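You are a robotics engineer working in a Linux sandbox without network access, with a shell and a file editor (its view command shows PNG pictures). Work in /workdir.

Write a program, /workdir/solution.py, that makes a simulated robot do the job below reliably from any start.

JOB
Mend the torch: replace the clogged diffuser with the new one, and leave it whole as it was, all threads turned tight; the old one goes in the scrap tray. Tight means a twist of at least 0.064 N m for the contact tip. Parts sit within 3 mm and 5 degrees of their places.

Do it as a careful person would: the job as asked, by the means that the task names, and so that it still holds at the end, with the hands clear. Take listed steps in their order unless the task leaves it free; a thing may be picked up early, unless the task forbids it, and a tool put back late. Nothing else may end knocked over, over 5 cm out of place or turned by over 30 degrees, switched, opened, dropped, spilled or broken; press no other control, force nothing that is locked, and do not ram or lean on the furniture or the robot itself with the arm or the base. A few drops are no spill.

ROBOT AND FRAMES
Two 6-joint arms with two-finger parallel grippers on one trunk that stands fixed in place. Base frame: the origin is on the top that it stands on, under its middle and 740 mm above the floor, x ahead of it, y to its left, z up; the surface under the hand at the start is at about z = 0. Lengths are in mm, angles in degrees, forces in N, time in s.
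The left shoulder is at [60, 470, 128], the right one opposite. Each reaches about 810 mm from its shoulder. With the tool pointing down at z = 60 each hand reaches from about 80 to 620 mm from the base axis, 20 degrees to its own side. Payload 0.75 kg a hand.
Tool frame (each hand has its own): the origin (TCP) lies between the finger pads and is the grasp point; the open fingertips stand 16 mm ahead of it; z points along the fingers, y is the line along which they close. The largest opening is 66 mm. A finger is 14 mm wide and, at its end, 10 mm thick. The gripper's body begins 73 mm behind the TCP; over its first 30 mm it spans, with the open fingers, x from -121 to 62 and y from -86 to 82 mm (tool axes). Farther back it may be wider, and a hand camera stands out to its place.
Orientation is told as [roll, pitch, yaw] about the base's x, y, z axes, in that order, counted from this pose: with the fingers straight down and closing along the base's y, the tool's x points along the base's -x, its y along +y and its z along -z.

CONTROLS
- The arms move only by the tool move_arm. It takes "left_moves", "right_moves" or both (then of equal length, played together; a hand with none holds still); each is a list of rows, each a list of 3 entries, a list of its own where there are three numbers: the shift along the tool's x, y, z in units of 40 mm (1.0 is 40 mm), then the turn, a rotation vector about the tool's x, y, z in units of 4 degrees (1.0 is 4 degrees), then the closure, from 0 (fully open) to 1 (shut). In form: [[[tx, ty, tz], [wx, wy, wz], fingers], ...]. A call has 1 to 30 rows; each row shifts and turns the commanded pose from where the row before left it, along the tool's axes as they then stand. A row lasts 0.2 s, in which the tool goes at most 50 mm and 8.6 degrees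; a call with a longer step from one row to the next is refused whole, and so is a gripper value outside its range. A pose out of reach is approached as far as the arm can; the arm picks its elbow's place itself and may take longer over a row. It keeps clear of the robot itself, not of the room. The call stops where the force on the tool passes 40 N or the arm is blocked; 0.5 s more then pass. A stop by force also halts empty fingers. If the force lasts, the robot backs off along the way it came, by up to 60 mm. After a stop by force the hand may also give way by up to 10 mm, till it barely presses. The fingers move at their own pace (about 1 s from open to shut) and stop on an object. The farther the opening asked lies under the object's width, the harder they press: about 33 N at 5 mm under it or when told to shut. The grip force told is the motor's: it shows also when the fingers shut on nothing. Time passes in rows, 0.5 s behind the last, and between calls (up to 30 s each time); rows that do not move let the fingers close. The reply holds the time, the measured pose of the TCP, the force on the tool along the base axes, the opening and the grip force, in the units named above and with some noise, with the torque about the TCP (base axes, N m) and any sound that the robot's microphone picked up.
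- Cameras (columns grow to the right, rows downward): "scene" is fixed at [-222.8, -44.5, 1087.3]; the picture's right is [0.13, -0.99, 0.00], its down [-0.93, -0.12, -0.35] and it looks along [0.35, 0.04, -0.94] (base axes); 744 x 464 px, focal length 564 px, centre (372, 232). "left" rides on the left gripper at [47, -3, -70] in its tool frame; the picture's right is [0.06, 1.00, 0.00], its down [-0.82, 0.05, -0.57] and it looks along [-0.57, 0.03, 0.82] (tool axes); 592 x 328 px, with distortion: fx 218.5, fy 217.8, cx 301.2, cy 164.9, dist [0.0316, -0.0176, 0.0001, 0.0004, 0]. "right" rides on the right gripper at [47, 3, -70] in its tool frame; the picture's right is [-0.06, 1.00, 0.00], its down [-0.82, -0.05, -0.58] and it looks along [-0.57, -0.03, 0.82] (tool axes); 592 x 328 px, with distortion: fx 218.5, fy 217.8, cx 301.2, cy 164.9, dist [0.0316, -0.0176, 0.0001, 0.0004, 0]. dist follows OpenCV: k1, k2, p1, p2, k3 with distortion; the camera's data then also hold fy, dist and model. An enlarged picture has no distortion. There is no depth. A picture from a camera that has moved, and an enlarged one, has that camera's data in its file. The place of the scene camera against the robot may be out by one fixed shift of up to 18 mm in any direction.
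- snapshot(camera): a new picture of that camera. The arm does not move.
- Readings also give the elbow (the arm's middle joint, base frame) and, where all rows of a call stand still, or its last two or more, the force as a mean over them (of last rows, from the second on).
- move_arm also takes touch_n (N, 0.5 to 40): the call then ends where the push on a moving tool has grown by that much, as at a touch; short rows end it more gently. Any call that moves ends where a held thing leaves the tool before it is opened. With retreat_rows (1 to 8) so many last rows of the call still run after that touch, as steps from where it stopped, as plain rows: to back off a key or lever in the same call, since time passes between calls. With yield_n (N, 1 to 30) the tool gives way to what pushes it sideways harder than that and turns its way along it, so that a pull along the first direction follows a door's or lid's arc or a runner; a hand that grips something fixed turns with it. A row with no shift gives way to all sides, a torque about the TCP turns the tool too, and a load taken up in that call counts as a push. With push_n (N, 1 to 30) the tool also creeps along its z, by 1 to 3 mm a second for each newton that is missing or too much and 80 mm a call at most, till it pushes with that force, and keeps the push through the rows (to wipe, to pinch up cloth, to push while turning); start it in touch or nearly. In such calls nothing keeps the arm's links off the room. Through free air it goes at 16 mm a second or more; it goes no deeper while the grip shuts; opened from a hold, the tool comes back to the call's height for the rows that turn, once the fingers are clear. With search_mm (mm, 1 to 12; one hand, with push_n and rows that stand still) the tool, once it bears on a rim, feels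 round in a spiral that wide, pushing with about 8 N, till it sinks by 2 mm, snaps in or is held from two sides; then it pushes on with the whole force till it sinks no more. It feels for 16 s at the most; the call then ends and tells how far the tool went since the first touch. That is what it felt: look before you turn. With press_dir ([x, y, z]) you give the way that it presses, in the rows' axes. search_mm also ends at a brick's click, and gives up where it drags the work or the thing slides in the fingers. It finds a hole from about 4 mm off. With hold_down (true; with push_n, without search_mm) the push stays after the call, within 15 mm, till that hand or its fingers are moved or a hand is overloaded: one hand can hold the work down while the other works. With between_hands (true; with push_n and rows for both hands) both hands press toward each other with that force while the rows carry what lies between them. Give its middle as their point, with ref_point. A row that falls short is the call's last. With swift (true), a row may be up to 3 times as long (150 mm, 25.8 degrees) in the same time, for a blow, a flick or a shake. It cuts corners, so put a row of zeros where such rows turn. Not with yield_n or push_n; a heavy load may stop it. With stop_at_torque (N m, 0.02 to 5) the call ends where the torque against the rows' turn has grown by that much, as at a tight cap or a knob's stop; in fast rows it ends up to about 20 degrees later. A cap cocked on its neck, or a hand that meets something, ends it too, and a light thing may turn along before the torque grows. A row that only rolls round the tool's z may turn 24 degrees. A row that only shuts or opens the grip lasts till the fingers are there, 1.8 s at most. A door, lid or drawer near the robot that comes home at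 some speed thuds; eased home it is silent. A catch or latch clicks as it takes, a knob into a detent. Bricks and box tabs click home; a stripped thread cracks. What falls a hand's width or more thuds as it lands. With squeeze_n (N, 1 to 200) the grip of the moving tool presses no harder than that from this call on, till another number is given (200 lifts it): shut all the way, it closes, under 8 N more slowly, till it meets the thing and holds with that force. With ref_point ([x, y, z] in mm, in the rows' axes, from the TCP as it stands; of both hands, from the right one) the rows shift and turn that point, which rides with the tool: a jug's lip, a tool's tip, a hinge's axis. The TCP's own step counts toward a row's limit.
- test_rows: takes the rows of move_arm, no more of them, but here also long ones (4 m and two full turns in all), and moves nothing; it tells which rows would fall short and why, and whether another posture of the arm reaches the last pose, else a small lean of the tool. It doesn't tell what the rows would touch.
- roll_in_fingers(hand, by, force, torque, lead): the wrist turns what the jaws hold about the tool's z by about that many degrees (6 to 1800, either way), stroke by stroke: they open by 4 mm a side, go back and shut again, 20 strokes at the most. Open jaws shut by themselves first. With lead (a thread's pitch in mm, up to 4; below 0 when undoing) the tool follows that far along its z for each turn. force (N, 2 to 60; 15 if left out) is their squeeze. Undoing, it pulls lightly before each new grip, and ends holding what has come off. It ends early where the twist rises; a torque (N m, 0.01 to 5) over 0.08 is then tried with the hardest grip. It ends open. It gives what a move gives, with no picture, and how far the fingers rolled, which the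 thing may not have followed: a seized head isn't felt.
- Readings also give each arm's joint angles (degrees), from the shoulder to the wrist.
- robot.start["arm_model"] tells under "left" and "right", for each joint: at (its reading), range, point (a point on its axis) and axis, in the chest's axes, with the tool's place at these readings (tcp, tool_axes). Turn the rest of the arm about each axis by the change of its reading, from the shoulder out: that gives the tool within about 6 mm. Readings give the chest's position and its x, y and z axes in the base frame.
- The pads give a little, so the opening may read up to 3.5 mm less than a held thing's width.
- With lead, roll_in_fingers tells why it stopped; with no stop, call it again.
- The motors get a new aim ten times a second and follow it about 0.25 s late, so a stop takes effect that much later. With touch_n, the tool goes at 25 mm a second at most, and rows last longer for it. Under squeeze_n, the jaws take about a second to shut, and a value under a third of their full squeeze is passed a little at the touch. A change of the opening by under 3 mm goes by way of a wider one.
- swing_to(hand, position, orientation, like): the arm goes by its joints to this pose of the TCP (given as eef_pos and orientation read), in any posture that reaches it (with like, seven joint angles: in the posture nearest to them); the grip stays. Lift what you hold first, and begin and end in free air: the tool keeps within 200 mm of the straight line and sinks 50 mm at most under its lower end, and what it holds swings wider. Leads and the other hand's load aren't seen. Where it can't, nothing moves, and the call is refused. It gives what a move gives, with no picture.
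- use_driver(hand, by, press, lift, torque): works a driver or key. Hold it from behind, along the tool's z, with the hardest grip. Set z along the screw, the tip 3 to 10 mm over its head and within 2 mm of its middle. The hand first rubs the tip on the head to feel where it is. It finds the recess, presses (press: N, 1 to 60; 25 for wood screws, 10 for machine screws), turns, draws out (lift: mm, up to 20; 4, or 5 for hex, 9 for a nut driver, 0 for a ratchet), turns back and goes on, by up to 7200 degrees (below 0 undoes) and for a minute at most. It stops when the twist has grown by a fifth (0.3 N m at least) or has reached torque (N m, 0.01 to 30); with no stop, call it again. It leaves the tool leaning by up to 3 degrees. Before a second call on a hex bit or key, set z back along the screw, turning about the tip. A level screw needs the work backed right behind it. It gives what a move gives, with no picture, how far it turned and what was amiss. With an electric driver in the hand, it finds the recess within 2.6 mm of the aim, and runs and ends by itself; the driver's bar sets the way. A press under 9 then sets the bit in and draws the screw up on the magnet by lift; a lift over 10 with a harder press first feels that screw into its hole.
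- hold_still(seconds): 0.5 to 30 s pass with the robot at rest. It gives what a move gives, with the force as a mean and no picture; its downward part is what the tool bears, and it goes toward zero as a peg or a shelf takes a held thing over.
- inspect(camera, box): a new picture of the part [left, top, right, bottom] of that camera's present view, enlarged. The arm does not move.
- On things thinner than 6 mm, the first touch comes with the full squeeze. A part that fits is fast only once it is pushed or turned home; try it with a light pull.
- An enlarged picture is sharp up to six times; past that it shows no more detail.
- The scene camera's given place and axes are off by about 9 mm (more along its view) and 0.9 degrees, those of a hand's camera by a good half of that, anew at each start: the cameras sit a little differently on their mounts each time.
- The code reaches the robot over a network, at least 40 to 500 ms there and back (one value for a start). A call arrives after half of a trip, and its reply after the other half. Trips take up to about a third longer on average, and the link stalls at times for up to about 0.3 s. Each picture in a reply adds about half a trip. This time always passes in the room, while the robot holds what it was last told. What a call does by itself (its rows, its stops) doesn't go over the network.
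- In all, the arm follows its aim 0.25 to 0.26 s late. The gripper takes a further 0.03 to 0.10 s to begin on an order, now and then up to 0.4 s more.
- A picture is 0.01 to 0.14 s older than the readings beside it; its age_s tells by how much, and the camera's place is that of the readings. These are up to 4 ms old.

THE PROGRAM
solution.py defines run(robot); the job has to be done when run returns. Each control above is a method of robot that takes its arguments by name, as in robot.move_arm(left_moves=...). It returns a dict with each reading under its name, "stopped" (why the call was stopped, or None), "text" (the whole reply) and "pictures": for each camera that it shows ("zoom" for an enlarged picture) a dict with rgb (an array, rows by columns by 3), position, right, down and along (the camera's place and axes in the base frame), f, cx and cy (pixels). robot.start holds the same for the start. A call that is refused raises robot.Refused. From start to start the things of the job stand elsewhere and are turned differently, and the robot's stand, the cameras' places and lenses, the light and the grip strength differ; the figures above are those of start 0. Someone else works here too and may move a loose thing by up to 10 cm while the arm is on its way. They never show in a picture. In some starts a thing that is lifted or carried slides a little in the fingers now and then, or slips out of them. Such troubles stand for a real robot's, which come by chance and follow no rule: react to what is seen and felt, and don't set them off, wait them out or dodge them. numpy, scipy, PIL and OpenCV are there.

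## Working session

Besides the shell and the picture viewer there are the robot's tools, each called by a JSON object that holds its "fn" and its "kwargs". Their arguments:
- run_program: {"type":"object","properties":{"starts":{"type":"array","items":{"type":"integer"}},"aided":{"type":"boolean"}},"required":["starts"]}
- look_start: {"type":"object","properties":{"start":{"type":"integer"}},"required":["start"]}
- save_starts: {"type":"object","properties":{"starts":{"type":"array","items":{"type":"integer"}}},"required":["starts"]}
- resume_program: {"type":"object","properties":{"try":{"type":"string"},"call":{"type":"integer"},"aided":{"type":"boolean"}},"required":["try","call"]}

Start 0 reads:
t: 0.0
left_eef_pos: [300.6, 469.9, 345.1]
left_orientation: [0.1, 0.6, 0.1]
left_contact_force: [-1.1, -0.1, -0.5]
left_ft_torque: [0.02, 0.0, 0.0]
left_grip_width: 66.1
left_grasp_force: 0.0
left_joint angles: [0.1, -17.8, 0.0, 85.7, -0.1, 112.8, 0.1]
left_elbow: [24.3, 469.8, 431.5]
right_eef_pos: [286.3, -305.1, 349.6]
right_orientation: [-0.5, 0.6, 0.1]
right_contact_force: [-0.3, -0.3, 0.5]
right_ft_torque: [-0.04, -0.01, 0.0]
right_grip_width: 66.0
right_grasp_force: 0.1
right_joint angles: [36.0, -10.2, 0.0, 77.5, 0.0, 113.4, 35.9]
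right_elbow: [65.8, -468.5, 433.3]
chest position: [0.0, 0.0, 128.0]
chest axes: [[1.0, 0.0004, 0.0], [-0.0004, 1.0, 0.0], [0.0, 0.0, 1.0]]
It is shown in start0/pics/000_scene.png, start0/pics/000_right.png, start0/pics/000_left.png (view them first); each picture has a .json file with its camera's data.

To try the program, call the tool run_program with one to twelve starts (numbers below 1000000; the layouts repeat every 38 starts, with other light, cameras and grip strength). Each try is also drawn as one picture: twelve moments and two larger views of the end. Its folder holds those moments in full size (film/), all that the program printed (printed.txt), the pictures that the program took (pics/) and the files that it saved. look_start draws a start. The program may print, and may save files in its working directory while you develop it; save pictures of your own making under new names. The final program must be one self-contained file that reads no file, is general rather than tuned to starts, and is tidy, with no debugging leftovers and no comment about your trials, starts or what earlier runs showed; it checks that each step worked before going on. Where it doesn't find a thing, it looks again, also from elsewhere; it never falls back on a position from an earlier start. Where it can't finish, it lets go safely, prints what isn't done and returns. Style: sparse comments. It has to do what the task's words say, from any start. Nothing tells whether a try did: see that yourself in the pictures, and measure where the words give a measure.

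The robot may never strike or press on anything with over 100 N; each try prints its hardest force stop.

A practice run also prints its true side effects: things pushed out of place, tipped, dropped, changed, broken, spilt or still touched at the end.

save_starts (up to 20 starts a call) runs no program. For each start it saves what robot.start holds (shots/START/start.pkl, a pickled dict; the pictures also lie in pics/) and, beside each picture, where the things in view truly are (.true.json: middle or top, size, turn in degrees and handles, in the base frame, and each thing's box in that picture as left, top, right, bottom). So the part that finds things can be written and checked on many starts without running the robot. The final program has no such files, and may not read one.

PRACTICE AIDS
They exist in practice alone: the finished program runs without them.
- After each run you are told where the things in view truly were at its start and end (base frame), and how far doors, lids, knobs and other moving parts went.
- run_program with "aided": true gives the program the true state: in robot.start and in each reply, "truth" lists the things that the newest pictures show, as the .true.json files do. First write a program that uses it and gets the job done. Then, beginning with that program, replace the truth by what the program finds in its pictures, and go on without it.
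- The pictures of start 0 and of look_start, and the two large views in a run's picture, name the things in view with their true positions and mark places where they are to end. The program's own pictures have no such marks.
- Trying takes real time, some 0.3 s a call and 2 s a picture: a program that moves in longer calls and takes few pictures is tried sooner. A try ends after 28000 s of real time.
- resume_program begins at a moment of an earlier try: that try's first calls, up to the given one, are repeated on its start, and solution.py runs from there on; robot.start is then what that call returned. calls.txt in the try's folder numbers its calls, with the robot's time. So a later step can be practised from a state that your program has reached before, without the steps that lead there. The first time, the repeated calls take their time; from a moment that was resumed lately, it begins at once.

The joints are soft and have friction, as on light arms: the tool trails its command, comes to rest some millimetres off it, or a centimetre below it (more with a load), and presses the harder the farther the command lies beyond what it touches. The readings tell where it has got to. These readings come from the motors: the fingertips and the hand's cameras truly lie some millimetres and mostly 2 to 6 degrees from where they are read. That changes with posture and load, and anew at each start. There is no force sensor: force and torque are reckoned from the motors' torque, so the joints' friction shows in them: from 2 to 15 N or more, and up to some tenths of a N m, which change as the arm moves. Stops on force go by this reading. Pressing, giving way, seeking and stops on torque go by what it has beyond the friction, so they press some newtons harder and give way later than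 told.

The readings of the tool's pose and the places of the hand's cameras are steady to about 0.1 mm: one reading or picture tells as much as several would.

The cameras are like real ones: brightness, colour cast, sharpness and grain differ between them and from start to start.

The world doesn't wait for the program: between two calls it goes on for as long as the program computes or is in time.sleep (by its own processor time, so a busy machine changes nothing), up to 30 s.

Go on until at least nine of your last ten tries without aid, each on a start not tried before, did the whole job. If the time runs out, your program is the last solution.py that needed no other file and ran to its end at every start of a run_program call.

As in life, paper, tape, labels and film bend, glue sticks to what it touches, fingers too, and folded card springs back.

```bash
cd /workdir; ls -laR . | head -50; cat start0/pics/*.json
```

```text
.:
total 16
drwxr-xr-x  4 agent agent 4096 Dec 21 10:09 .
drwxr-xr-x 22 root  root  4096 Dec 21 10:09 ..
drwxr-xr-x  2 agent agent 4096 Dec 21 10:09 pics
drwxr-xr-x  3 agent agent 4096 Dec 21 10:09 start0

./pics:
total 8
drwxr-xr-x 2 agent agent 4096 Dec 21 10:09 .
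drwxr-xr-x 4 agent agent 4096 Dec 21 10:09 ..

./start0:
total 12
drwxr-xr-x 3 agent agent 4096 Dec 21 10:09 .
drwxr-xr-x 4 agent agent 4096 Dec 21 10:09 ..
drwxr-xr-x 2 agent agent 4096 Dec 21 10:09 pics

./start0/pics:
total 848
drwxr-xr-x 2 agent agent   4096 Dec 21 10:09 .
drwxr-xr-x 3 agent agent   4096 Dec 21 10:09 ..
-rw-r--r-- 1 agent agent    273 Jan  1  1970 000_left.json
-rw-r--r-- 1 agent agent 203253 Jan  1  1970 000_left.png
-rw-r--r-- 1 agent agent    275 Jan  1  1970 000_right.json
-rw-r--r-- 1 agent agent 210256 Jan  1  1970 000_right.png
-rw-r--r-- 1 agent agent    196 Jan  1  1970 000_scene.json
-rw-r--r-- 1 agent agent 428538 Jan  1  1970 000_scene.png
{"position": [255.2, 467.6, 416.9], "right": [-0.0604, 0.9981, 0.0016], "down": [0.8228, 0.0489, 0.5663], "along": [0.5651, 0.0356, -0.8242], "f": 218.5, "cx": 301.2, "cy": 164.9, "fy": 217.8, "dist": [0.0316, -0.0176, 0.0001, 0.0004, 0], "model": "radial", "age_s": 0.067}{"position": [238.6, -302.1, 420.6], "right": [0.058, 0.9983, -0.0094], "down": [0.8223, -0.0425, 0.5675], "along": [0.5661, -0.0407, -0.8233], "f": 218.5, "cx": 301.2, "cy": 164.9, "fy": 217.8, "dist": [0.0316, -0.0176, 0.0001, 0.0004, 0], "model": "radial", "age_s": 0.092}{"position": [-222.8, -44.5, 1087.3], "right": [0.1259, -0.992, 0.0], "down": [-0.9283, -0.1178, -0.3527], "along": [0.3499, 0.0444, -0.9357], "f": 564.4, "cx": 372.0, "cy": 232.0, "age_s": 0.086}
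```

View /workdir/start0/pics/000_scene.png

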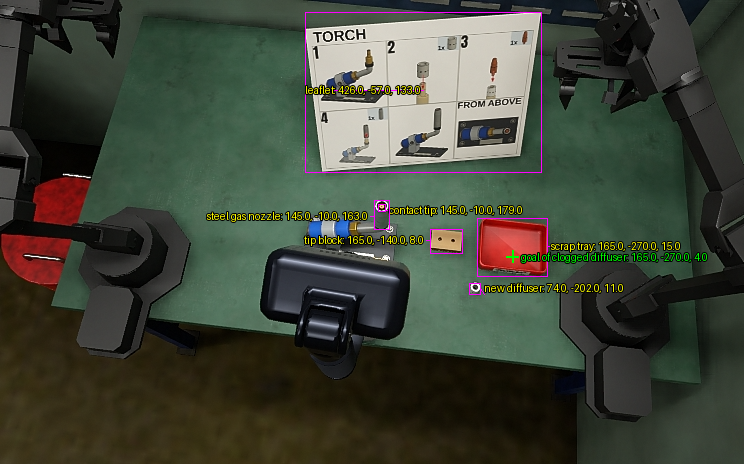

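View /workdir/start0/pics/000_right.png

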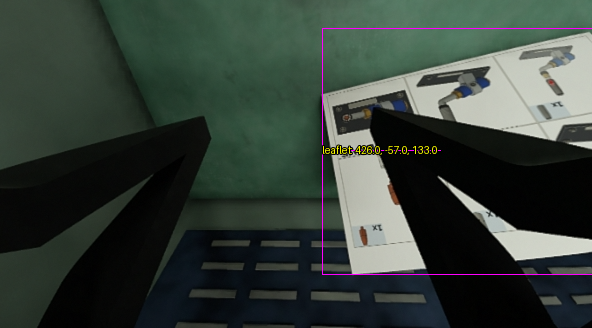

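View /workdir/start0/pics/000_left.png

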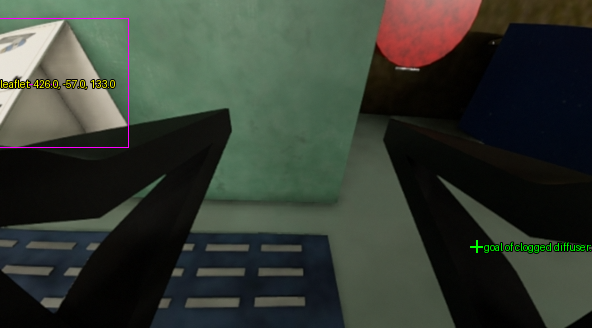

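{"fn": "save_starts", "kwargs": {"starts": [0,1,2,3,4,5,6,7,8,9,10,11,12,13,14,15,16,17,18,19]}}

```text
shots/0: start.pkl, pics/000_scene.true.json, pics/000_right.true.json, pics/000_left.true.json
shots/1: start.pkl, pics/000_scene.true.json, pics/000_right.true.json, pics/000_left.true.json
shots/2: start.pkl, pics/000_scene.true.json, pics/000_right.true.json, pics/000_left.true.json
shots/3: start.pkl, pics/000_scene.true.json, pics/000_right.true.json, pics/000_left.true.json
shots/4: start.pkl, pics/000_scene.true.json, pics/000_right.true.json, pics/000_left.true.json
shots/5: start.pkl, pics/000_scene.true.json, pics/000_right.true.json, pics/000_left.true.json
shots/6: start.pkl, pics/000_scene.true.json, pics/000_right.true.json, pics/000_left.true.json
shots/7: start.pkl, pics/000_scene.true.json, pics/000_right.true.json, pics/000_left.true.json
shots/8: start.pkl, pics/000_scene.true.json, pics/000_right.true.json, pics/000_left.true.json
shots/9: start.pkl, pics/000_scene.true.json, pics/000_right.true.json, pics/000_left.true.json
shots/10: start.pkl, pics/000_scene.true.json, pics/000_right.true.json, pics/000_left.true.json
shots/11: start.pkl, pics/000_scene.true.json, pics/000_right.true.json, pics/000_left.true.json
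shots/12: start.pkl, pics/000_scene.true.json, pics/000_right.true.json, pics/000_left.true.json
shots/13: start.pkl, pics/000_scene.true.json, pics/000_right.true.json, pics/000_left.true.json
shots/14: start.pkl, pics/000_scene.true.json, pics/000_right.true.json, pics/000_left.true.json
shots/15: start.pkl, pics/000_scene.true.json, pics/000_right.true.json, pics/000_left.true.json
shots/16: start.pkl, pics/000_scene.true.json, pics/000_right.true.json, pics/000_left.true.json
shots/17: start.pkl, pics/000_scene.true.json, pics/000_right.true.json, pics/000_left.true.json
shots/18: start.pkl, pics/000_scene.true.json, pics/000_right.true.json, pics/000_left.true.json
shots/19: start.pkl, pics/000_scene.true.json, pics/000_right.true.json, pics/000_left.true.json
```

```bash
cd /workdir; nproc; free -g; python3 -c "import cv2, scipy, numpy, sys; print(cv2.__version__, scipy.__version__, numpy.__version__, sys.version)"; pip list 2>/dev/null | head -50
```

```text
2
               total        used        free      shared  buff/cache   available
Mem:               3           0           3           0           0           3
Swap:              0           0           0
4.12.0 1.16.1 2.3.5 3.13.15 (main, Aug  5 2026, 12:25:43) [GCC 15.3.0]
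```

{"fn": "save_starts", "kwargs": {"starts": [20,21,22,23,24,25,26,27,28,29,30,31,32,33,34,35,36,37]}}

```text
shots/20: start.pkl, pics/000_scene.true.json, pics/000_right.true.json, pics/000_left.true.json
shots/21: start.pkl, pics/000_scene.true.json, pics/000_right.true.json, pics/000_left.true.json
shots/22: start.pkl, pics/000_scene.true.json, pics/000_right.true.json, pics/000_left.true.json
shots/23: start.pkl, pics/000_scene.true.json, pics/000_right.true.json, pics/000_left.true.json
shots/24: start.pkl, pics/000_scene.true.json, pics/000_right.true.json, pics/000_left.true.json
shots/25: start.pkl, pics/000_scene.true.json, pics/000_right.true.json, pics/000_left.true.json
shots/26: start.pkl, pics/000_scene.true.json, pics/000_right.true.json, pics/000_left.true.json
shots/27: start.pkl, pics/000_scene.true.json, pics/000_right.true.json, pics/000_left.true.json
shots/28: start.pkl, pics/000_scene.true.json, pics/000_right.true.json, pics/000_left.true.json
shots/29: start.pkl, pics/000_scene.true.json, pics/000_right.true.json, pics/000_left.true.json
shots/30: start.pkl, pics/000_scene.true.json, pics/000_right.true.json, pics/000_left.true.json
shots/31: start.pkl, pics/000_scene.true.json, pics/000_right.true.json, pics/000_left.true.json
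shots/32: start.pkl, pics/000_scene.true.json, pics/000_right.true.json, pics/000_left.true.json
shots/33: start.pkl, pics/000_scene.true.json, pics/000_right.true.json, pics/000_left.true.json
shots/34: start.pkl, pics/000_scene.true.json, pics/000_right.true.json, pics/000_left.true.json
shots/35: start.pkl, pics/000_scene.true.json, pics/000_right.true.json, pics/000_left.true.json
shots/36: start.pkl, pics/000_scene.true.json, pics/000_right.true.json, pics/000_left.true.json
shots/37: start.pkl, pics/000_scene.true.json, pics/000_right.true.json, pics/000_left.true.json
```

```bash
cd /workdir; ls -R shots/0; cat shots/0/pics/000_scene.true.json; python3 -c "
import pickle
d=pickle.load(open('shots/0/start.pkl','rb'))
for k,v in d.items():
    if k=='pictures':
        for c,p in v.items(): print(c,{a:(b if a!='rgb' else b.shape) for a,b in p.items()})
    else: print(k,repr(v))
"
```

```text
shots/0:
pics
start.pkl

shots/0/pics:
000_left.json
000_left.png
000_left.true.json
000_right.json
000_right.png
000_right.true.json
000_scene.json
000_scene.png
000_scene.true.json
{"time_s": 0.0, "things": [{"name": "new diffuser", "centre": [74.0, -202.0, 11.0], "size": [18.0, 18.0, 22.0], "yaw": 156.0, "tilt": 0, "foot_top_z": [0.0, 22.0], "box": [469, 283, 480, 294]}, {"name": "contact tip", "centre": [145.0, -10.0, 179.0], "size": [14.0, 12.0, 40.0], "yaw": -90.0, "tilt": 0, "foot_top_z": [159.0, 199.0], "box": [378, 204, 385, 211]}, {"name": "steel gas nozzle", "centre": [145.0, -10.0, 163.0], "size": [26.0, 26.0, 76.0], "yaw": -90.0, "tilt": 0, "foot_top_z": [125.0, 201.0], "box": [374, 200, 389, 229]}, {"name": "scrap tray", "top": [165.0, -270.0, 4.0], "size": [120.0, 90.0], "yaw": -90.0}, {"name": "scrap tray", "centre": [165.0, -270.0, 15.0], "size": [130.0, 100.0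, 30.0], "yaw": -90.0, "tilt": 0, "foot_top_z": [0.0, 30.0], "box": [477, 218, 547, 276]}, {"name": "leaflet", "centre": [426.0, -57.0, 133.0], "size": [420.0, 193.0, 265.0], "yaw": -78.0, "tilt": 0, "foot_top_z": [0.0, 265.0], "box": [305, 12, 541, 172]}, {"name": "tip block", "centre": [165.0, -140.0, 8.0], "size": [60.0, 40.0, 16.0], "yaw": -90.0, "tilt": 0, "foot_top_z": [0.0, 16.0], "box": [430, 229, 462, 253]}]}stopped None
text 't: 0.0\nleft_eef_pos: [300.6, 469.9, 345.1]\nleft_orientation: [0.1, 0.6, 0.1]\nleft_contact_force: [-1.1, -0.1, -0.5]\nleft_ft_torque: [0.02, 0.0, 0.0]\nleft_grip_width: 66.1\nleft_grasp_force: 0.0\nleft_joint angles: [0.1, -17.8, 0.0, 85.7, -0.1, 112.8, 0.1]\nleft_elbow: [24.3, 469.8, 431.5]\nright_eef_pos: [286.3, -305.1, 349.6]\nright_orientation: [-0.5, 0.6, 0.1]\nright_contact_force: [-0.3, -0.3, 0.5]\nright_ft_torque: [-0.04, -0.01, 0.0]\nright_grip_width: 66.0\nright_grasp_force: 0.1\nright_joint angles: [36.0, -10.2, 0.0, 77.5, 0.0, 113.4, 35.9]\nright_elbow: [65.8, -468.5, 433.3]\nchest position: [0.0, 0.0, 128.0]\nchest axes: [[1.0, 0.0004, 0.0], [-0.0004, 1.0, 0.0], [0.0, 0.0, 1.0]]'
t 0.0
left_eef_pos [300.6, 469.9, 345.1]
left_orientation [0.1, 0.6, 0.1]
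left_contact_force [-1.1, -0.1, -0.5]
left_ft_torque [0.02, 0.0, 0.0]
left_grip_width 66.1
left_grasp_force 0.0
left_joint angles [0.1, -17.8, 0.0, 85.7, -0.1, 112.8, 0.1]
left_elbow [24.3, 469.8, 431.5]
right_eef_pos [286.3, -305.1, 349.6]
right_orientation [-0.5, 0.6, 0.1]
right_contact_force [-0.3, -0.3, 0.5]
right_ft_torque [-0.04, -0.01, 0.0]
right_grip_width 66.0
right_grasp_force 0.1
right_joint angles [36.0, -10.2, 0.0, 77.5, 0.0, 113.4, 35.9]
right_elbow [65.8, -468.5, 433.3]
chest position [0.0, 0.0, 128.0]
chest axes [[1.0, 0.0004, 0.0], [-0.0004, 1.0, 0.0], [0.0, 0.0, 1.0]]
scene {'position': array([-222.8,  -44.5, 1087.3]), 'right': array([ 0.1259, -0.992 ,  0.    ]), 'down': array([-0.9283, -0.1178, -0.3527]), 'along': array([ 0.3499,  0.0444, -0.9357]), 'f': 564.4, 'cx': 372.0, 'cy': 232.0, 'age_s': 0.086, 'rgb': (464, 744, 3)}
right {'position': array([ 238.6, -302.1,  420.6]), 'right': array([ 0.058 ,  0.9983, -0.0094]), 'down': array([ 0.8223, -0.0425,  0.5675]), 'along': array([ 0.5661, -0.0407, -0.8233]), 'f': 218.5, 'cx': 301.2, 'cy': 164.9, 'fy': 217.8, 'dist': array([ 0.0316, -0.0176,  0.0001,  0.0004,  0.    ]), 'model': 'radial', 'age_s': 0.092, 'rgb': (328, 592, 3)}
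left {'position': array([255.2, 467.6, 416.9]), 'right': array([-0.0604,  0.9981,  0.0016]), 'down': array([0.8228, 0.0489, 0.5663]), 'along': array([ 0.5651,  0.0356, -0.8242]), 'f': 218.5, 'cx': 301.2, 'cy': 164.9, 'fy': 217.8, 'dist': array([ 0.0316, -0.0176,  0.0001,  0.0004,  0.    ]), 'model': 'radial', 'age_s': 0.067, 'rgb': (328, 592, 3)}
arm_model {'left': {'at': [0.11, -17.76, 0.0, 85.68, -0.09, 112.77, 0.08], 'range': [[-175.0, 175.0], [-104.0, 70.0], [0.0, 0.0], [2.0, 178.0], [-175.0, 175.0], [-105.0, 126.0], [-175.0, 175.0]], 'point': [[60.0, 470.0, -48.0], [60.0, 470.0, 0.0], [60.0, 470.0, 0.0], [25.2, 470.1, 303.9], [210.5, 469.7, 379.1], [303.2, 469.5, 416.7], [301.9, 469.7, 312.0]], 'axis': [[0.0, 0.0, -1.0], [0.0019, 1.0, 0.0], [0.0, 0.0, 0.0], [0.0019, 1.0, 0.0], [-0.9266, 0.0018, -0.376], [0.0013, 1.0, 0.0014], [0.0119, -0.0014, 0.9999]], 'slides': [False, False, False, False, False, False, False], 'tcp': [300.9, 469.8, 217.0], 'tool_axes': [[-0.9999, -0.0009, 0.0111], [-0.0008, 1.0, 0.0015], [-0.0111, 0.0014, -0.9999]]}, 'right': {'at': [36.05, -10.17, 0.0, 77.52, -0.01, 113.43, 35.88], 'range': [[-175.0, 175.0], [-104.0, 70.0], [0.0, 0.0], [2.0, 178.0], [-175.0, 175.0], [-105.0, 126.0], [-175.0, 175.0]], 'point': [[60.0, -470.0, -48.0], [60.0, -470.0, 0.0], [60.0, -470.0, 0.0], [64.6, -466.7, 305.8], [213.8, -358.1, 382.8], [288.4, -303.7, 421.3], [287.3, -304.6, 316.6]], 'axis': [[0.0, 0.0, 1.0], [-0.5884, 0.8085, 0.0], [0.0, 0.0, 0.0], [-0.5884, 0.8085, 0.0], [0.7462, 0.5431, 0.385], [-0.5884, 0.8086, -0.0001], [-0.0111, -0.0082, -0.9999]], 'slides': [False, False, False, False, False, False, False], 'tcp': [286.3, -305.4, 221.6], 'tool_axes': [[-0.9999, -0.0019, 0.0103], [-0.002, 1.0, -0.0082], [-0.0103, -0.0082, -0.9999]]}}
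```

```bash
cd /workdir; cat > solution.py <<'EOF'
def run(robot):
    for box in ([300,5,545,175],[305,35,390,105],[380,30,465,105],[455,25,540,100],[310,100,390,172],[385,100,460,170],[455,95,535,165],[295,185,420,275],[420,205,555,300],[365,195,405,240],[455,272,495,302]):
        r = robot.inspect(camera="scene", box=box)
        print(r["text"][:100], {k:(v if k!='rgb' else v.shape) for k,v in r["pictures"]["zoom"].items()})
    print([m for m in dir(robot) if not m.startswith('_')])
    print(robot.start.get("truth"))
EOF
python3 - <<'EOF'
import json,glob
for s in range(38):
    t=json.load(open(f'shots/{s}/pics/000_scene.true.json'))['things']
    print(s,' | '.join(f"{x['name'][:9]} {x.get('centre')} {x['yaw']}" for x in t if 'centre' in x))
EOF
python3 - <<'EOF'
from PIL import Image
for k in range(0,38,12):
    W=Image.new('RGB',(3*620,4*387))
    for i in range(12):
        if k+i<38:
            W.paste(Image.open(f'shots/{k+i}/pics/000_scene.png').resize((620,387)),((i%3)*620,(i//3)*387))
    W.save(f'pics/sheet{k}.png')
EOF
```

```text
0 new diffu [74.0, -202.0, 11.0] 156.0 | contact t [145.0, -10.0, 179.0] -90.0 | steel gas [145.0, -10.0, 163.0] -90.0 | scrap tra [165.0, -270.0, 15.0] -90.0 | leaflet [426.0, -57.0, 133.0] -78.0 | tip block [165.0, -140.0, 8.0] -90.0
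1 steel gas [145.0, -10.0, 163.0] -90.0 | leaflet [378.0, -52.0, 133.0] -84.0 | scrap tra [165.0, -270.0, 15.0] -90.0 | tip block [165.0, -140.0, 8.0] -90.0
2 new diffu [94.0, -147.0, 11.0] 114.0 | steel gas [145.0, -10.0, 163.0] -90.0 | scrap tra [165.0, -270.0, 15.0] -90.0
3 new diffu [109.0, -104.0, 11.0] -127.0 | steel gas [145.0, -10.0, 163.0] -90.0 | scrap tra [165.0, -270.0, 15.0] -90.0 | tip block [165.0, -140.0, 8.0] -90.0 | leaflet [412.0, 10.0, 133.0] -98.0
4 new diffu [85.0, -76.0, 11.0] -58.0 | steel gas [145.0, -10.0, 163.0] -90.0 | scrap tra [165.0, -270.0, 15.0] -90.0 | tip block [165.0, -140.0, 8.0] -90.0
5 new diffu [192.0, 221.0, 11.0] 175.0 | steel gas [105.0, -40.0, 163.0] 90.0 | scrap tra [85.0, 220.0, 15.0] 90.0
6 new diffu [47.0, -165.0, 11.0] -135.0 | steel gas [145.0, -10.0, 163.0] -90.0 | scrap tra [165.0, -270.0, 15.0] -90.0 | tip block [165.0, -140.0, 8.0] -90.0
7 new diffu [156.0, 76.0, 11.0] 148.0 | steel gas [105.0, -40.0, 163.0] 90.0 | scrap tra [85.0, 220.0, 15.0] 90.0 | tip block [85.0, 90.0, 8.0] 90.0
8 new diffu [14.0, -104.0, 11.0] 113.0 | steel gas [145.0, -10.0, 163.0] -90.0 | scrap tra [165.0, -270.0, 15.0] -90.0
9 new diffu [25.0, -229.0, 11.0] 125.0 | steel gas [145.0, -10.0, 163.0] -90.0 | scrap tra [165.0, -270.0, 15.0] -90.0 | tip block [165.0, -140.0, 8.0] -90.0
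10 new diffu [206.0, 150.0, 11.0] -100.0 | steel gas [55.0, 10.0, 163.0] 90.0
11 new diffu [246.0, -34.0, 11.0] -146.0 | contact t [105.0, -40.0, 179.0] 90.0 | steel gas [105.0, -40.0, 163.0] 90.0 | tip block [85.0, 90.0, 8.0] 90.0
12 new diffu [49.0, -88.0, 11.0] -75.0 | steel gas [145.0, -10.0, 163.0] -90.0 | scrap tra [165.0, -270.0, 15.0] -90.0 | tip block [165.0, -140.0, 8.0] -90.0
13 new diffu [106.0, -137.0, 11.0] 40.0 | contact t [145.0, -10.0, 179.0] -90.0 | steel gas [145.0, -10.0, 163.0] -90.0 | scrap tra [165.0, -270.0, 15.0] -90.0 | tip block [165.0, -140.0, 8.0] -90.0
14 new diffu [139.0, 12.0, 11.0] -25.0 | steel gas [55.0, 10.0, 163.0] 90.0 | scrap tra [35.0, 270.0, 15.0] 90.0
15 steel gas [145.0, -10.0, 163.0] -90.0 | scrap tra [165.0, -270.0, 15.0] -90.0 | tip block [165.0, -140.0, 8.0] -90.0 | leaflet [417.0, 117.0, 133.0] -74.0
16 new diffu [135.0, 42.0, 11.0] 131.0 | steel gas [55.0, -40.0, 163.0] 90.0 | scrap tra [35.0, 220.0, 15.0] 90.0 | tip block [35.0, 90.0, 8.0] 90.0
17 new diffu [29.0, -205.0, 11.0] 69.0 | steel gas [145.0, -10.0, 163.0] -90.0 | scrap tra [165.0, -270.0, 15.0] -90.0 | tip block [165.0, -140.0, 8.0] -90.0 | leaflet [400.0, 3.0, 133.0] -85.0
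18 new diffu [201.0, -28.0, 11.0] -67.0 | steel gas [55.0, -40.0, 163.0] 90.0
19 new diffu [117.0, -84.0, 11.0] -175.0 | contact t [145.0, -10.0, 179.0] -90.0 | steel gas [145.0, -10.0, 163.0] -90.0 | scrap tra [165.0, -270.0, 15.0] -90.0 | tip block [165.0, -140.0, 8.0] -90.0 | leaflet [425.0, -22.0, 133.0] -109.0
20 new diffu [183.0, 1.0, 11.0] -46.0 | steel gas [105.0, -40.0, 163.0] 90.0 | tip block [85.0, 90.0, 8.0] 90.0
21 new diffu [99.0, -141.0, 11.0] -98.0 | steel gas [145.0, -10.0, 163.0] -90.0 | scrap tra [165.0, -270.0, 15.0] -90.0 | leaflet [374.0, -28.0, 133.0] -100.0 | tip block [165.0, -140.0, 8.0] -90.0
22 new diffu [158.0, 31.0, 11.0] -102.0 | steel gas [55.0, -40.0, 163.0] 90.0 | scrap tra [35.0, 220.0, 15.0] 90.0 | tip block [35.0, 90.0, 8.0] 90.0
23 new diffu [189.0, 57.0, 11.0] 165.0 | steel gas [55.0, 10.0, 163.0] 90.0 | scrap tra [35.0, 270.0, 15.0] 90.0
24 new diffu [79.0, -231.0, 11.0] -155.0 | steel gas [145.0, -10.0, 163.0] -90.0 | leaflet [346.0, -74.0, 133.0] -97.0 | tip block [165.0, -140.0, 8.0] -90.0
25 new diffu [7.0, -141.0, 11.0] 46.0 | steel gas [145.0, -10.0, 163.0] -90.0 | scrap tra [165.0, -270.0, 15.0] -90.0 | tip block [165.0, -140.0, 8.0] -90.0
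26 new diffu [156.0, 32.0, 11.0] 97.0 | steel gas [55.0, 10.0, 163.0] 90.0 | scrap tra [173.0, 174.0, 15.0] 137.0
27 new diffu [25.0, -96.0, 11.0] 73.0 | steel gas [145.0, -10.0, 163.0] -90.0 | scrap tra [165.0, -270.0, 15.0] -90.0 | tip block [165.0, -140.0, 8.0] -90.0
28 new diffu [-1.0, -102.0, 11.0] -47.0 | steel gas [145.0, -10.0, 163.0] -90.0 | scrap tra [165.0, -270.0, 15.0] -90.0 | tip block [165.0, -140.0, 8.0] -90.0 | leaflet [441.0, -70.0, 133.0] -107.0
29 new diffu [244.0, 101.0, 11.0] 8.0 | steel gas [105.0, -40.0, 163.0] 90.0 | scrap tra [85.0, 220.0, 15.0] 90.0 | tip block [85.0, 90.0, 8.0] 90.0
30 new diffu [174.0, -16.0, 11.0] 117.0 | steel gas [55.0, 10.0, 163.0] 90.0 | scrap tra [35.0, 270.0, 15.0] 90.0
31 new diffu [225.0, 66.0, 11.0] -94.0 | steel gas [145.0, -10.0, 163.0] -90.0 | leaflet [396.0, -137.0, 133.0] -105.0 | tip block [165.0, -140.0, 8.0] -90.0 | scrap tra [165.0, -270.0, 15.0] -90.0
32 new diffu [164.0, -27.0, 11.0] 49.0 | steel gas [55.0, 10.0, 163.0] 90.0 | scrap tra [35.0, 270.0, 15.0] 90.0
33 new diffu [109.0, -106.0, 11.0] 175.0 | steel gas [145.0, -10.0, 163.0] -90.0 | scrap tra [165.0, -270.0, 15.0] -90.0 | tip block [165.0, -140.0, 8.0] -90.0
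34 new diffu [65.0, -258.0, 11.0] 153.0 | steel gas [145.0, -10.0, 163.0] -90.0 | scrap tra [165.0, -270.0, 15.0] -90.0 | tip block [165.0, -140.0, 8.0] -90.0
35 new diffu [72.0, -228.0, 11.0] -29.0 | steel gas [145.0, -10.0, 163.0] -90.0 | scrap tra [165.0, -270.0, 15.0] -90.0 | tip block [165.0, -140.0, 8.0] -90.0 | leaflet [361.0, -19.0, 133.0] -85.0
36 new diffu [141.0, 12.0, 11.0] 99.0 | steel gas [55.0, 10.0, 163.0] 90.0
37 new diffu [217.0, -32.0, 11.0] 163.0 | contact t [105.0, -40.0, 179.0] 90.0 | steel gas [105.0, -40.0, 163.0] 90.0 | tip block [85.0, 90.0, 8.0] 90.0 | scrap tra [85.0, 220.0, 15.0] 90.0
```

{"fn": "run_program", "kwargs": {"starts": [0], "aided": true}}

```text
start 0: the program ran to its end; ended at 1 s after 11 calls; force stops 0; side effects: none; picture: runs/003_start0/film.png
truly, at the start (base frame, mm): new diffuser middle [74.0, -202.0, 11.0], turned 156.0 degrees; contact tip middle [145.0, -10.0, 179.0], turned -90.0 degrees; steel gas nozzle middle [145.0, -10.0, 163.0], turned -90.0 degrees; scrap tray top [165.0, -270.0, 4.0], turned -90.0 degrees; scrap tray middle [165.0, -270.0, 15.0], turned -90.0 degrees; leaflet middle [426.0, -57.0, 133.0], turned -78.0 degrees; tip block middle [165.0, -140.0, 8.0], turned -90.0 degrees
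truly, at the end (base frame, mm): new diffuser middle [74.0, -202.0, 11.0], turned 156.0 degrees; contact tip middle [145.0, -10.0, 179.0], turned -90.0 degrees; steel gas nozzle middle [145.0, -10.0, 163.0], turned -90.0 degrees; scrap tray top [165.0, -270.0, 4.0], turned -90.0 degrees; scrap tray middle [165.0, -270.0, 15.0], turned -90.0 degrees; leaflet middle [426.0, -57.0, 133.0], turned -78.0 degrees; tip block middle [165.0, -140.0, 8.0], turned -90.0 degrees
0.068, 'rgb': (464, 744, 3)}
6.63 times; it has an f, cx and cy of its own {'position': array([-222.8,  -44.5, 1087.3]), 'right': array([ 0.1259, -0.992 ,  0.    ]), 'down': array([-0.9283, -0.1178, -0.3527]), 'along': array([ 0.3499,  0.0444, -0.9357]), 'f': 3741.2, 'cx': -443.3, 'cy': 908.1, 'age_s': 0.081, 'rgb': (464, 744, 3)}
5.16 times; it has an f, cx and cy of its own {'position': array([-222.8,  -44.5, 1087.3]), 'right': array([ 0.1259, -0.992 ,  0.    ]), 'down': array([-0.9283, -0.1178, -0.3527]), 'along': array([ 0.3499,  0.0444, -0.9357]), 'f': 2909.8, 'cx': 446.8, 'cy': 242.3, 'age_s': 0.071, 'rgb': (464, 744, 3)}
4.88 times; it has an f, cx and cy of its own {'position': array([-222.8,  -44.5, 1087.3]), 'right': array([ 0.1259, -0.992 ,  0.    ]), 'down': array([-0.9283, -0.1178, -0.3527]), 'along': array([ 0.3499,  0.0444, -0.9357]), 'f': 2756.7, 'cx': -192.1, 'cy': 131.9, 'age_s': 0.075, 'rgb': (464, 744, 3)}
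10.31 times; it has an f, cx and cy of its own {'position': array([-222.8,  -44.5, 1087.3]), 'right': array([ 0.1259, -0.992 ,  0.    ]), 'down': array([-0.9283, -0.1178, -0.3527]), 'along': array([ 0.3499,  0.0444, -0.9357]), 'f': 5819.6, 'cx': 238.0, 'cy': 381.5, 'age_s': 0.065, 'rgb': (464, 744, 3)}
15.47 times; it has an f, cx and cy of its own {'position': array([-222.8,  -44.5, 1087.3]), 'right': array([ 0.1259, -0.992 ,  0.    ]), 'down': array([-0.9283, -0.1178, -0.3527]), 'along': array([ 0.3499,  0.0444, -0.9357]), 'f': 8729.5, 'cx': -1221.1, 'cy': -618.7, 'age_s': 0.089, 'rgb': (464, 744, 3)}
['Refused', 'start']
[{'name': 'new diffuser', 'centre': [74.0, -202.0, 11.0], 'size': [18.0, 18.0, 22.0], 'yaw': 156.0, 'tilt': 0, 'foot_top_z': [0.0, 22.0]}, {'name': 'contact tip', 'centre': [145.0, -10.0, 179.0], 'size': [14.0, 12.0, 40.0], 'yaw': -90.0, 'tilt': 0, 'foot_top_z': [159.0, 199.0]}, {'name': 'steel gas nozzle', 'centre': [145.0, -10.0, 163.0], 'size': [26.0, 26.0, 76.0], 'yaw': -90.0, 'tilt': 0, 'foot_top_z': [125.0, 201.0]}, {'name': 'scrap tray', 'top': [165.0, -270.0, 4.0], 'size': [120.0, 90.0], 'yaw': -90.0}, {'name': 'scrap tray', 'centre': [165.0, -270.0, 15.0], 'size': [130.0, 100.0, 30.0], 'yaw': -90.0, 'tilt': 0, 'foot_top_z': [0.0, 30.0]}, {'name': 'leaflet', 'centre': [426.0, -57.0, 133.0], 'size': [420.0, 193.0, 265.0], 'yaw': -78.0, 'tilt': 0, 'foot_top_z': [0.0, 265.0]}, {'name': 'tip block', 'centre': [165.0, -140.0, 8.0], 'size': [60.0, 40.0, 16.0], 'yaw': -90.0, 'tilt': 0, 'foot_top_z': [0.0, 16.0]}]
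```

```bash
cd /workdir; ls -R runs/003_start0 | head -70; cat runs/003_start0/calls.txt
```

```text
runs/003_start0:
calls.txt
film
film.png
pics
printed.txt
solution.py

runs/003_start0/film:
00_0s.png
01_0s.png
02_0s.png
03_0s.png
04_0s.png
05_0s.png
06_1s.png
07_1s.png
08_1s.png
09_1s.png
10_1s.png
11_1s.png

runs/003_start0/pics:
000_left.json
000_left.png
000_right.json
000_right.png
000_scene.json
000_scene.png
001_zoom.json
001_zoom.png
002_zoom.json
002_zoom.png
003_zoom.json
003_zoom.png
004_zoom.json
004_zoom.png
005_zoom.json
005_zoom.png
006_zoom.json
006_zoom.png
007_zoom.json
007_zoom.png
008_zoom.json
008_zoom.png
009_zoom.json
009_zoom.png
010_zoom.json
010_zoom.png
011_zoom.json
011_zoom.png
1 0.1 s inspect
2 0.2 s inspect
3 0.2 s inspect
4 0.3 s inspect
5 0.4 s inspect
6 0.5 s inspect
7 0.6 s inspect
8 0.7 s inspect
9 0.7 s inspect
10 0.8 s inspect
11 0.9 s inspect
```

View /workdir/runs/003_start0/film.png

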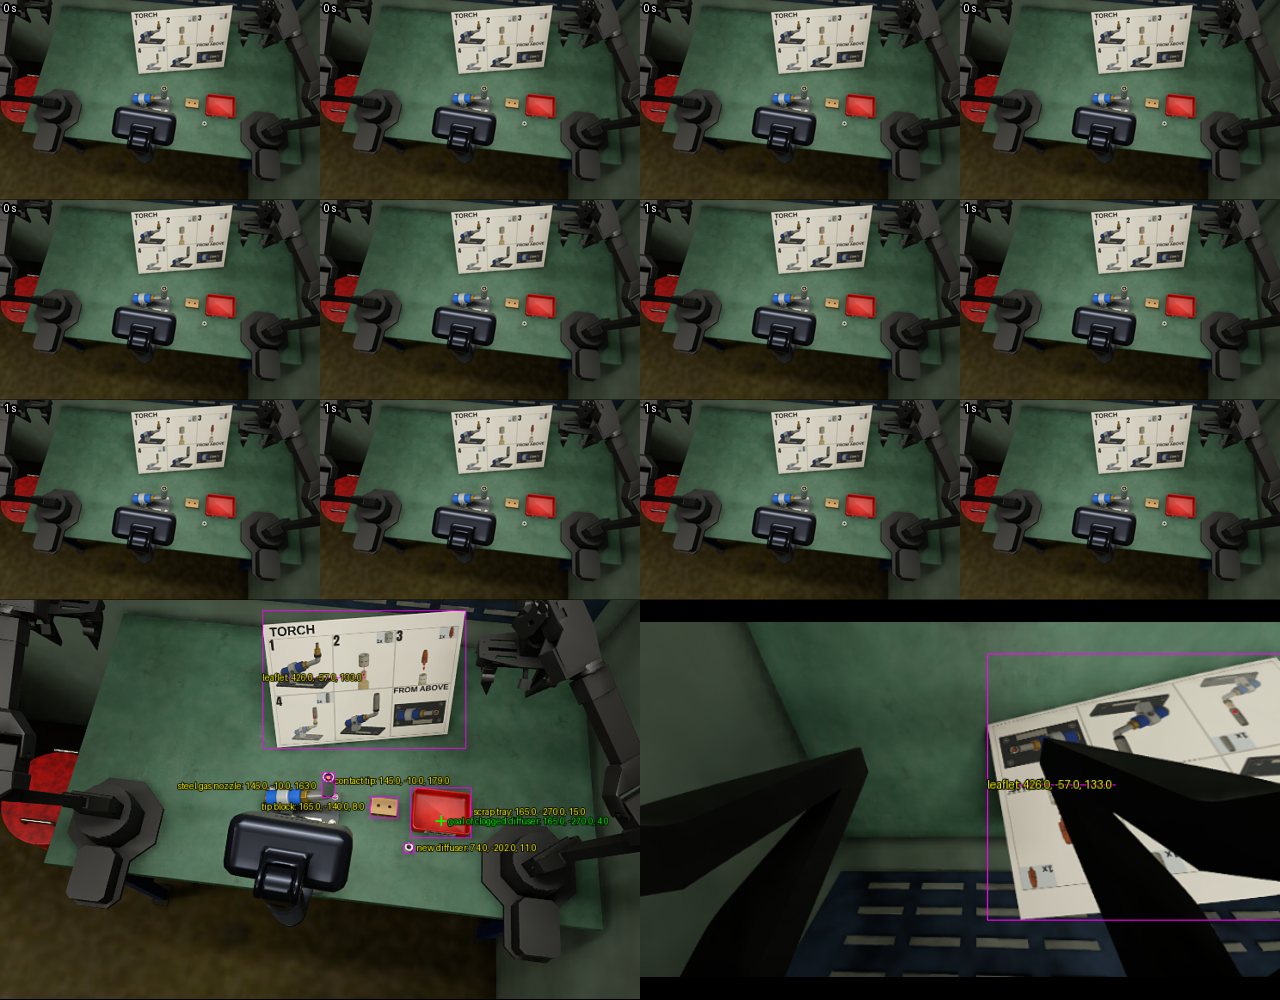

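View /workdir/pics/sheet0.png

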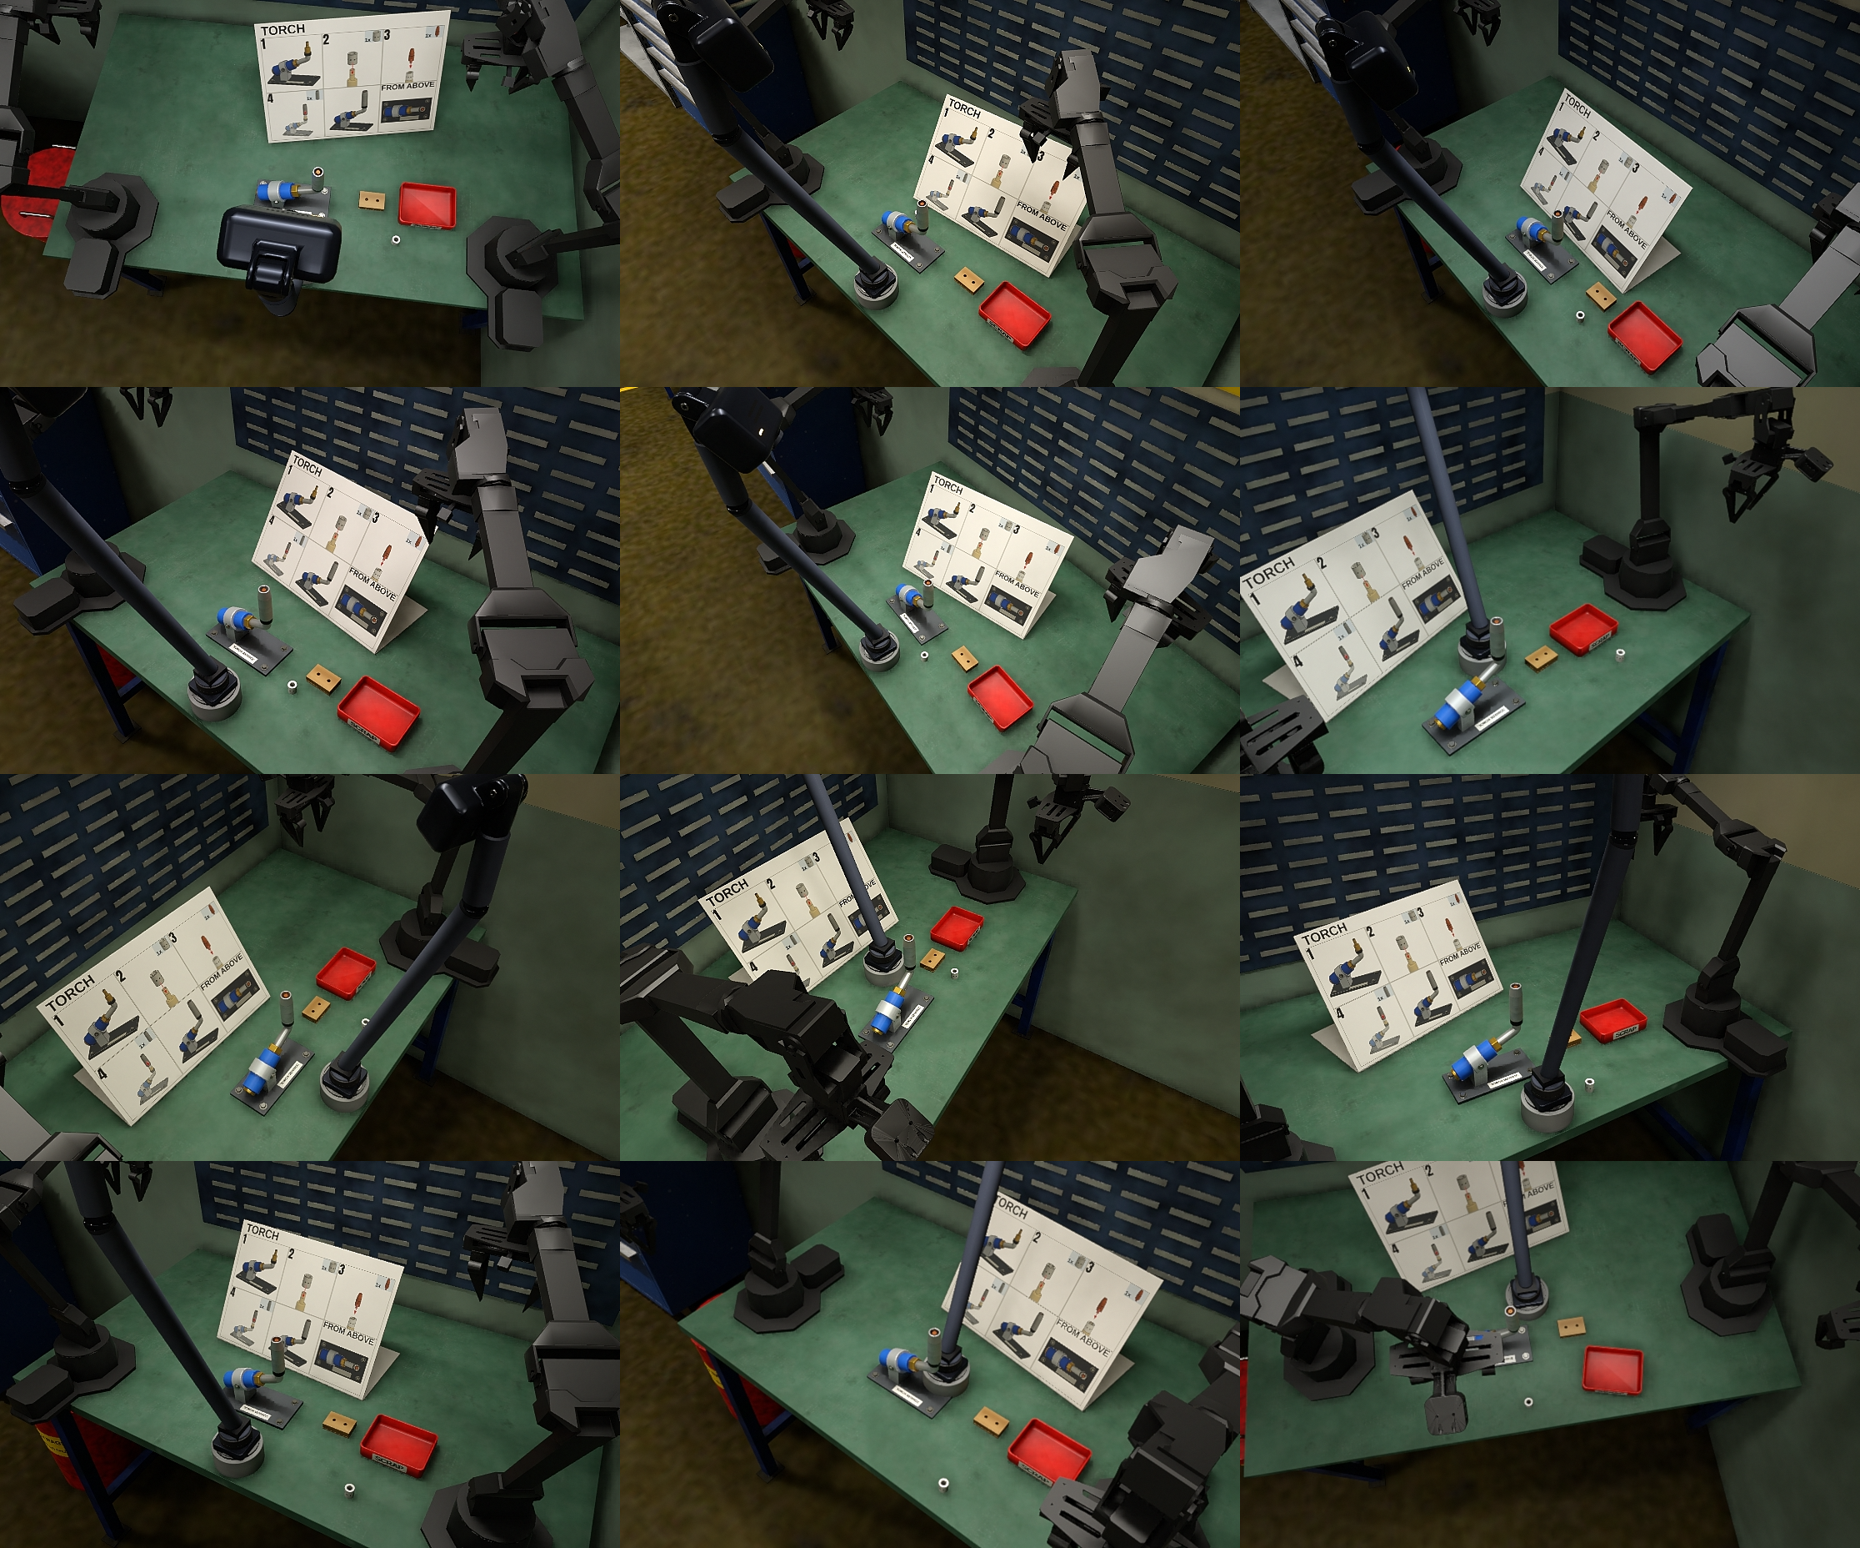

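```bash
cd /workdir; python3 - <<'EOF'
from PIL import Image
W=Image.new('RGB',(3*620,4*387))
for i in range(11):
    W.paste(Image.open(f'runs/003_start0/pics/{i+1:03d}_zoom.png').resize((620,387)),((i%3)*620,(i//3)*387))
W.save(f'pics/z.png')
EOF
```

```text
(no output)
```

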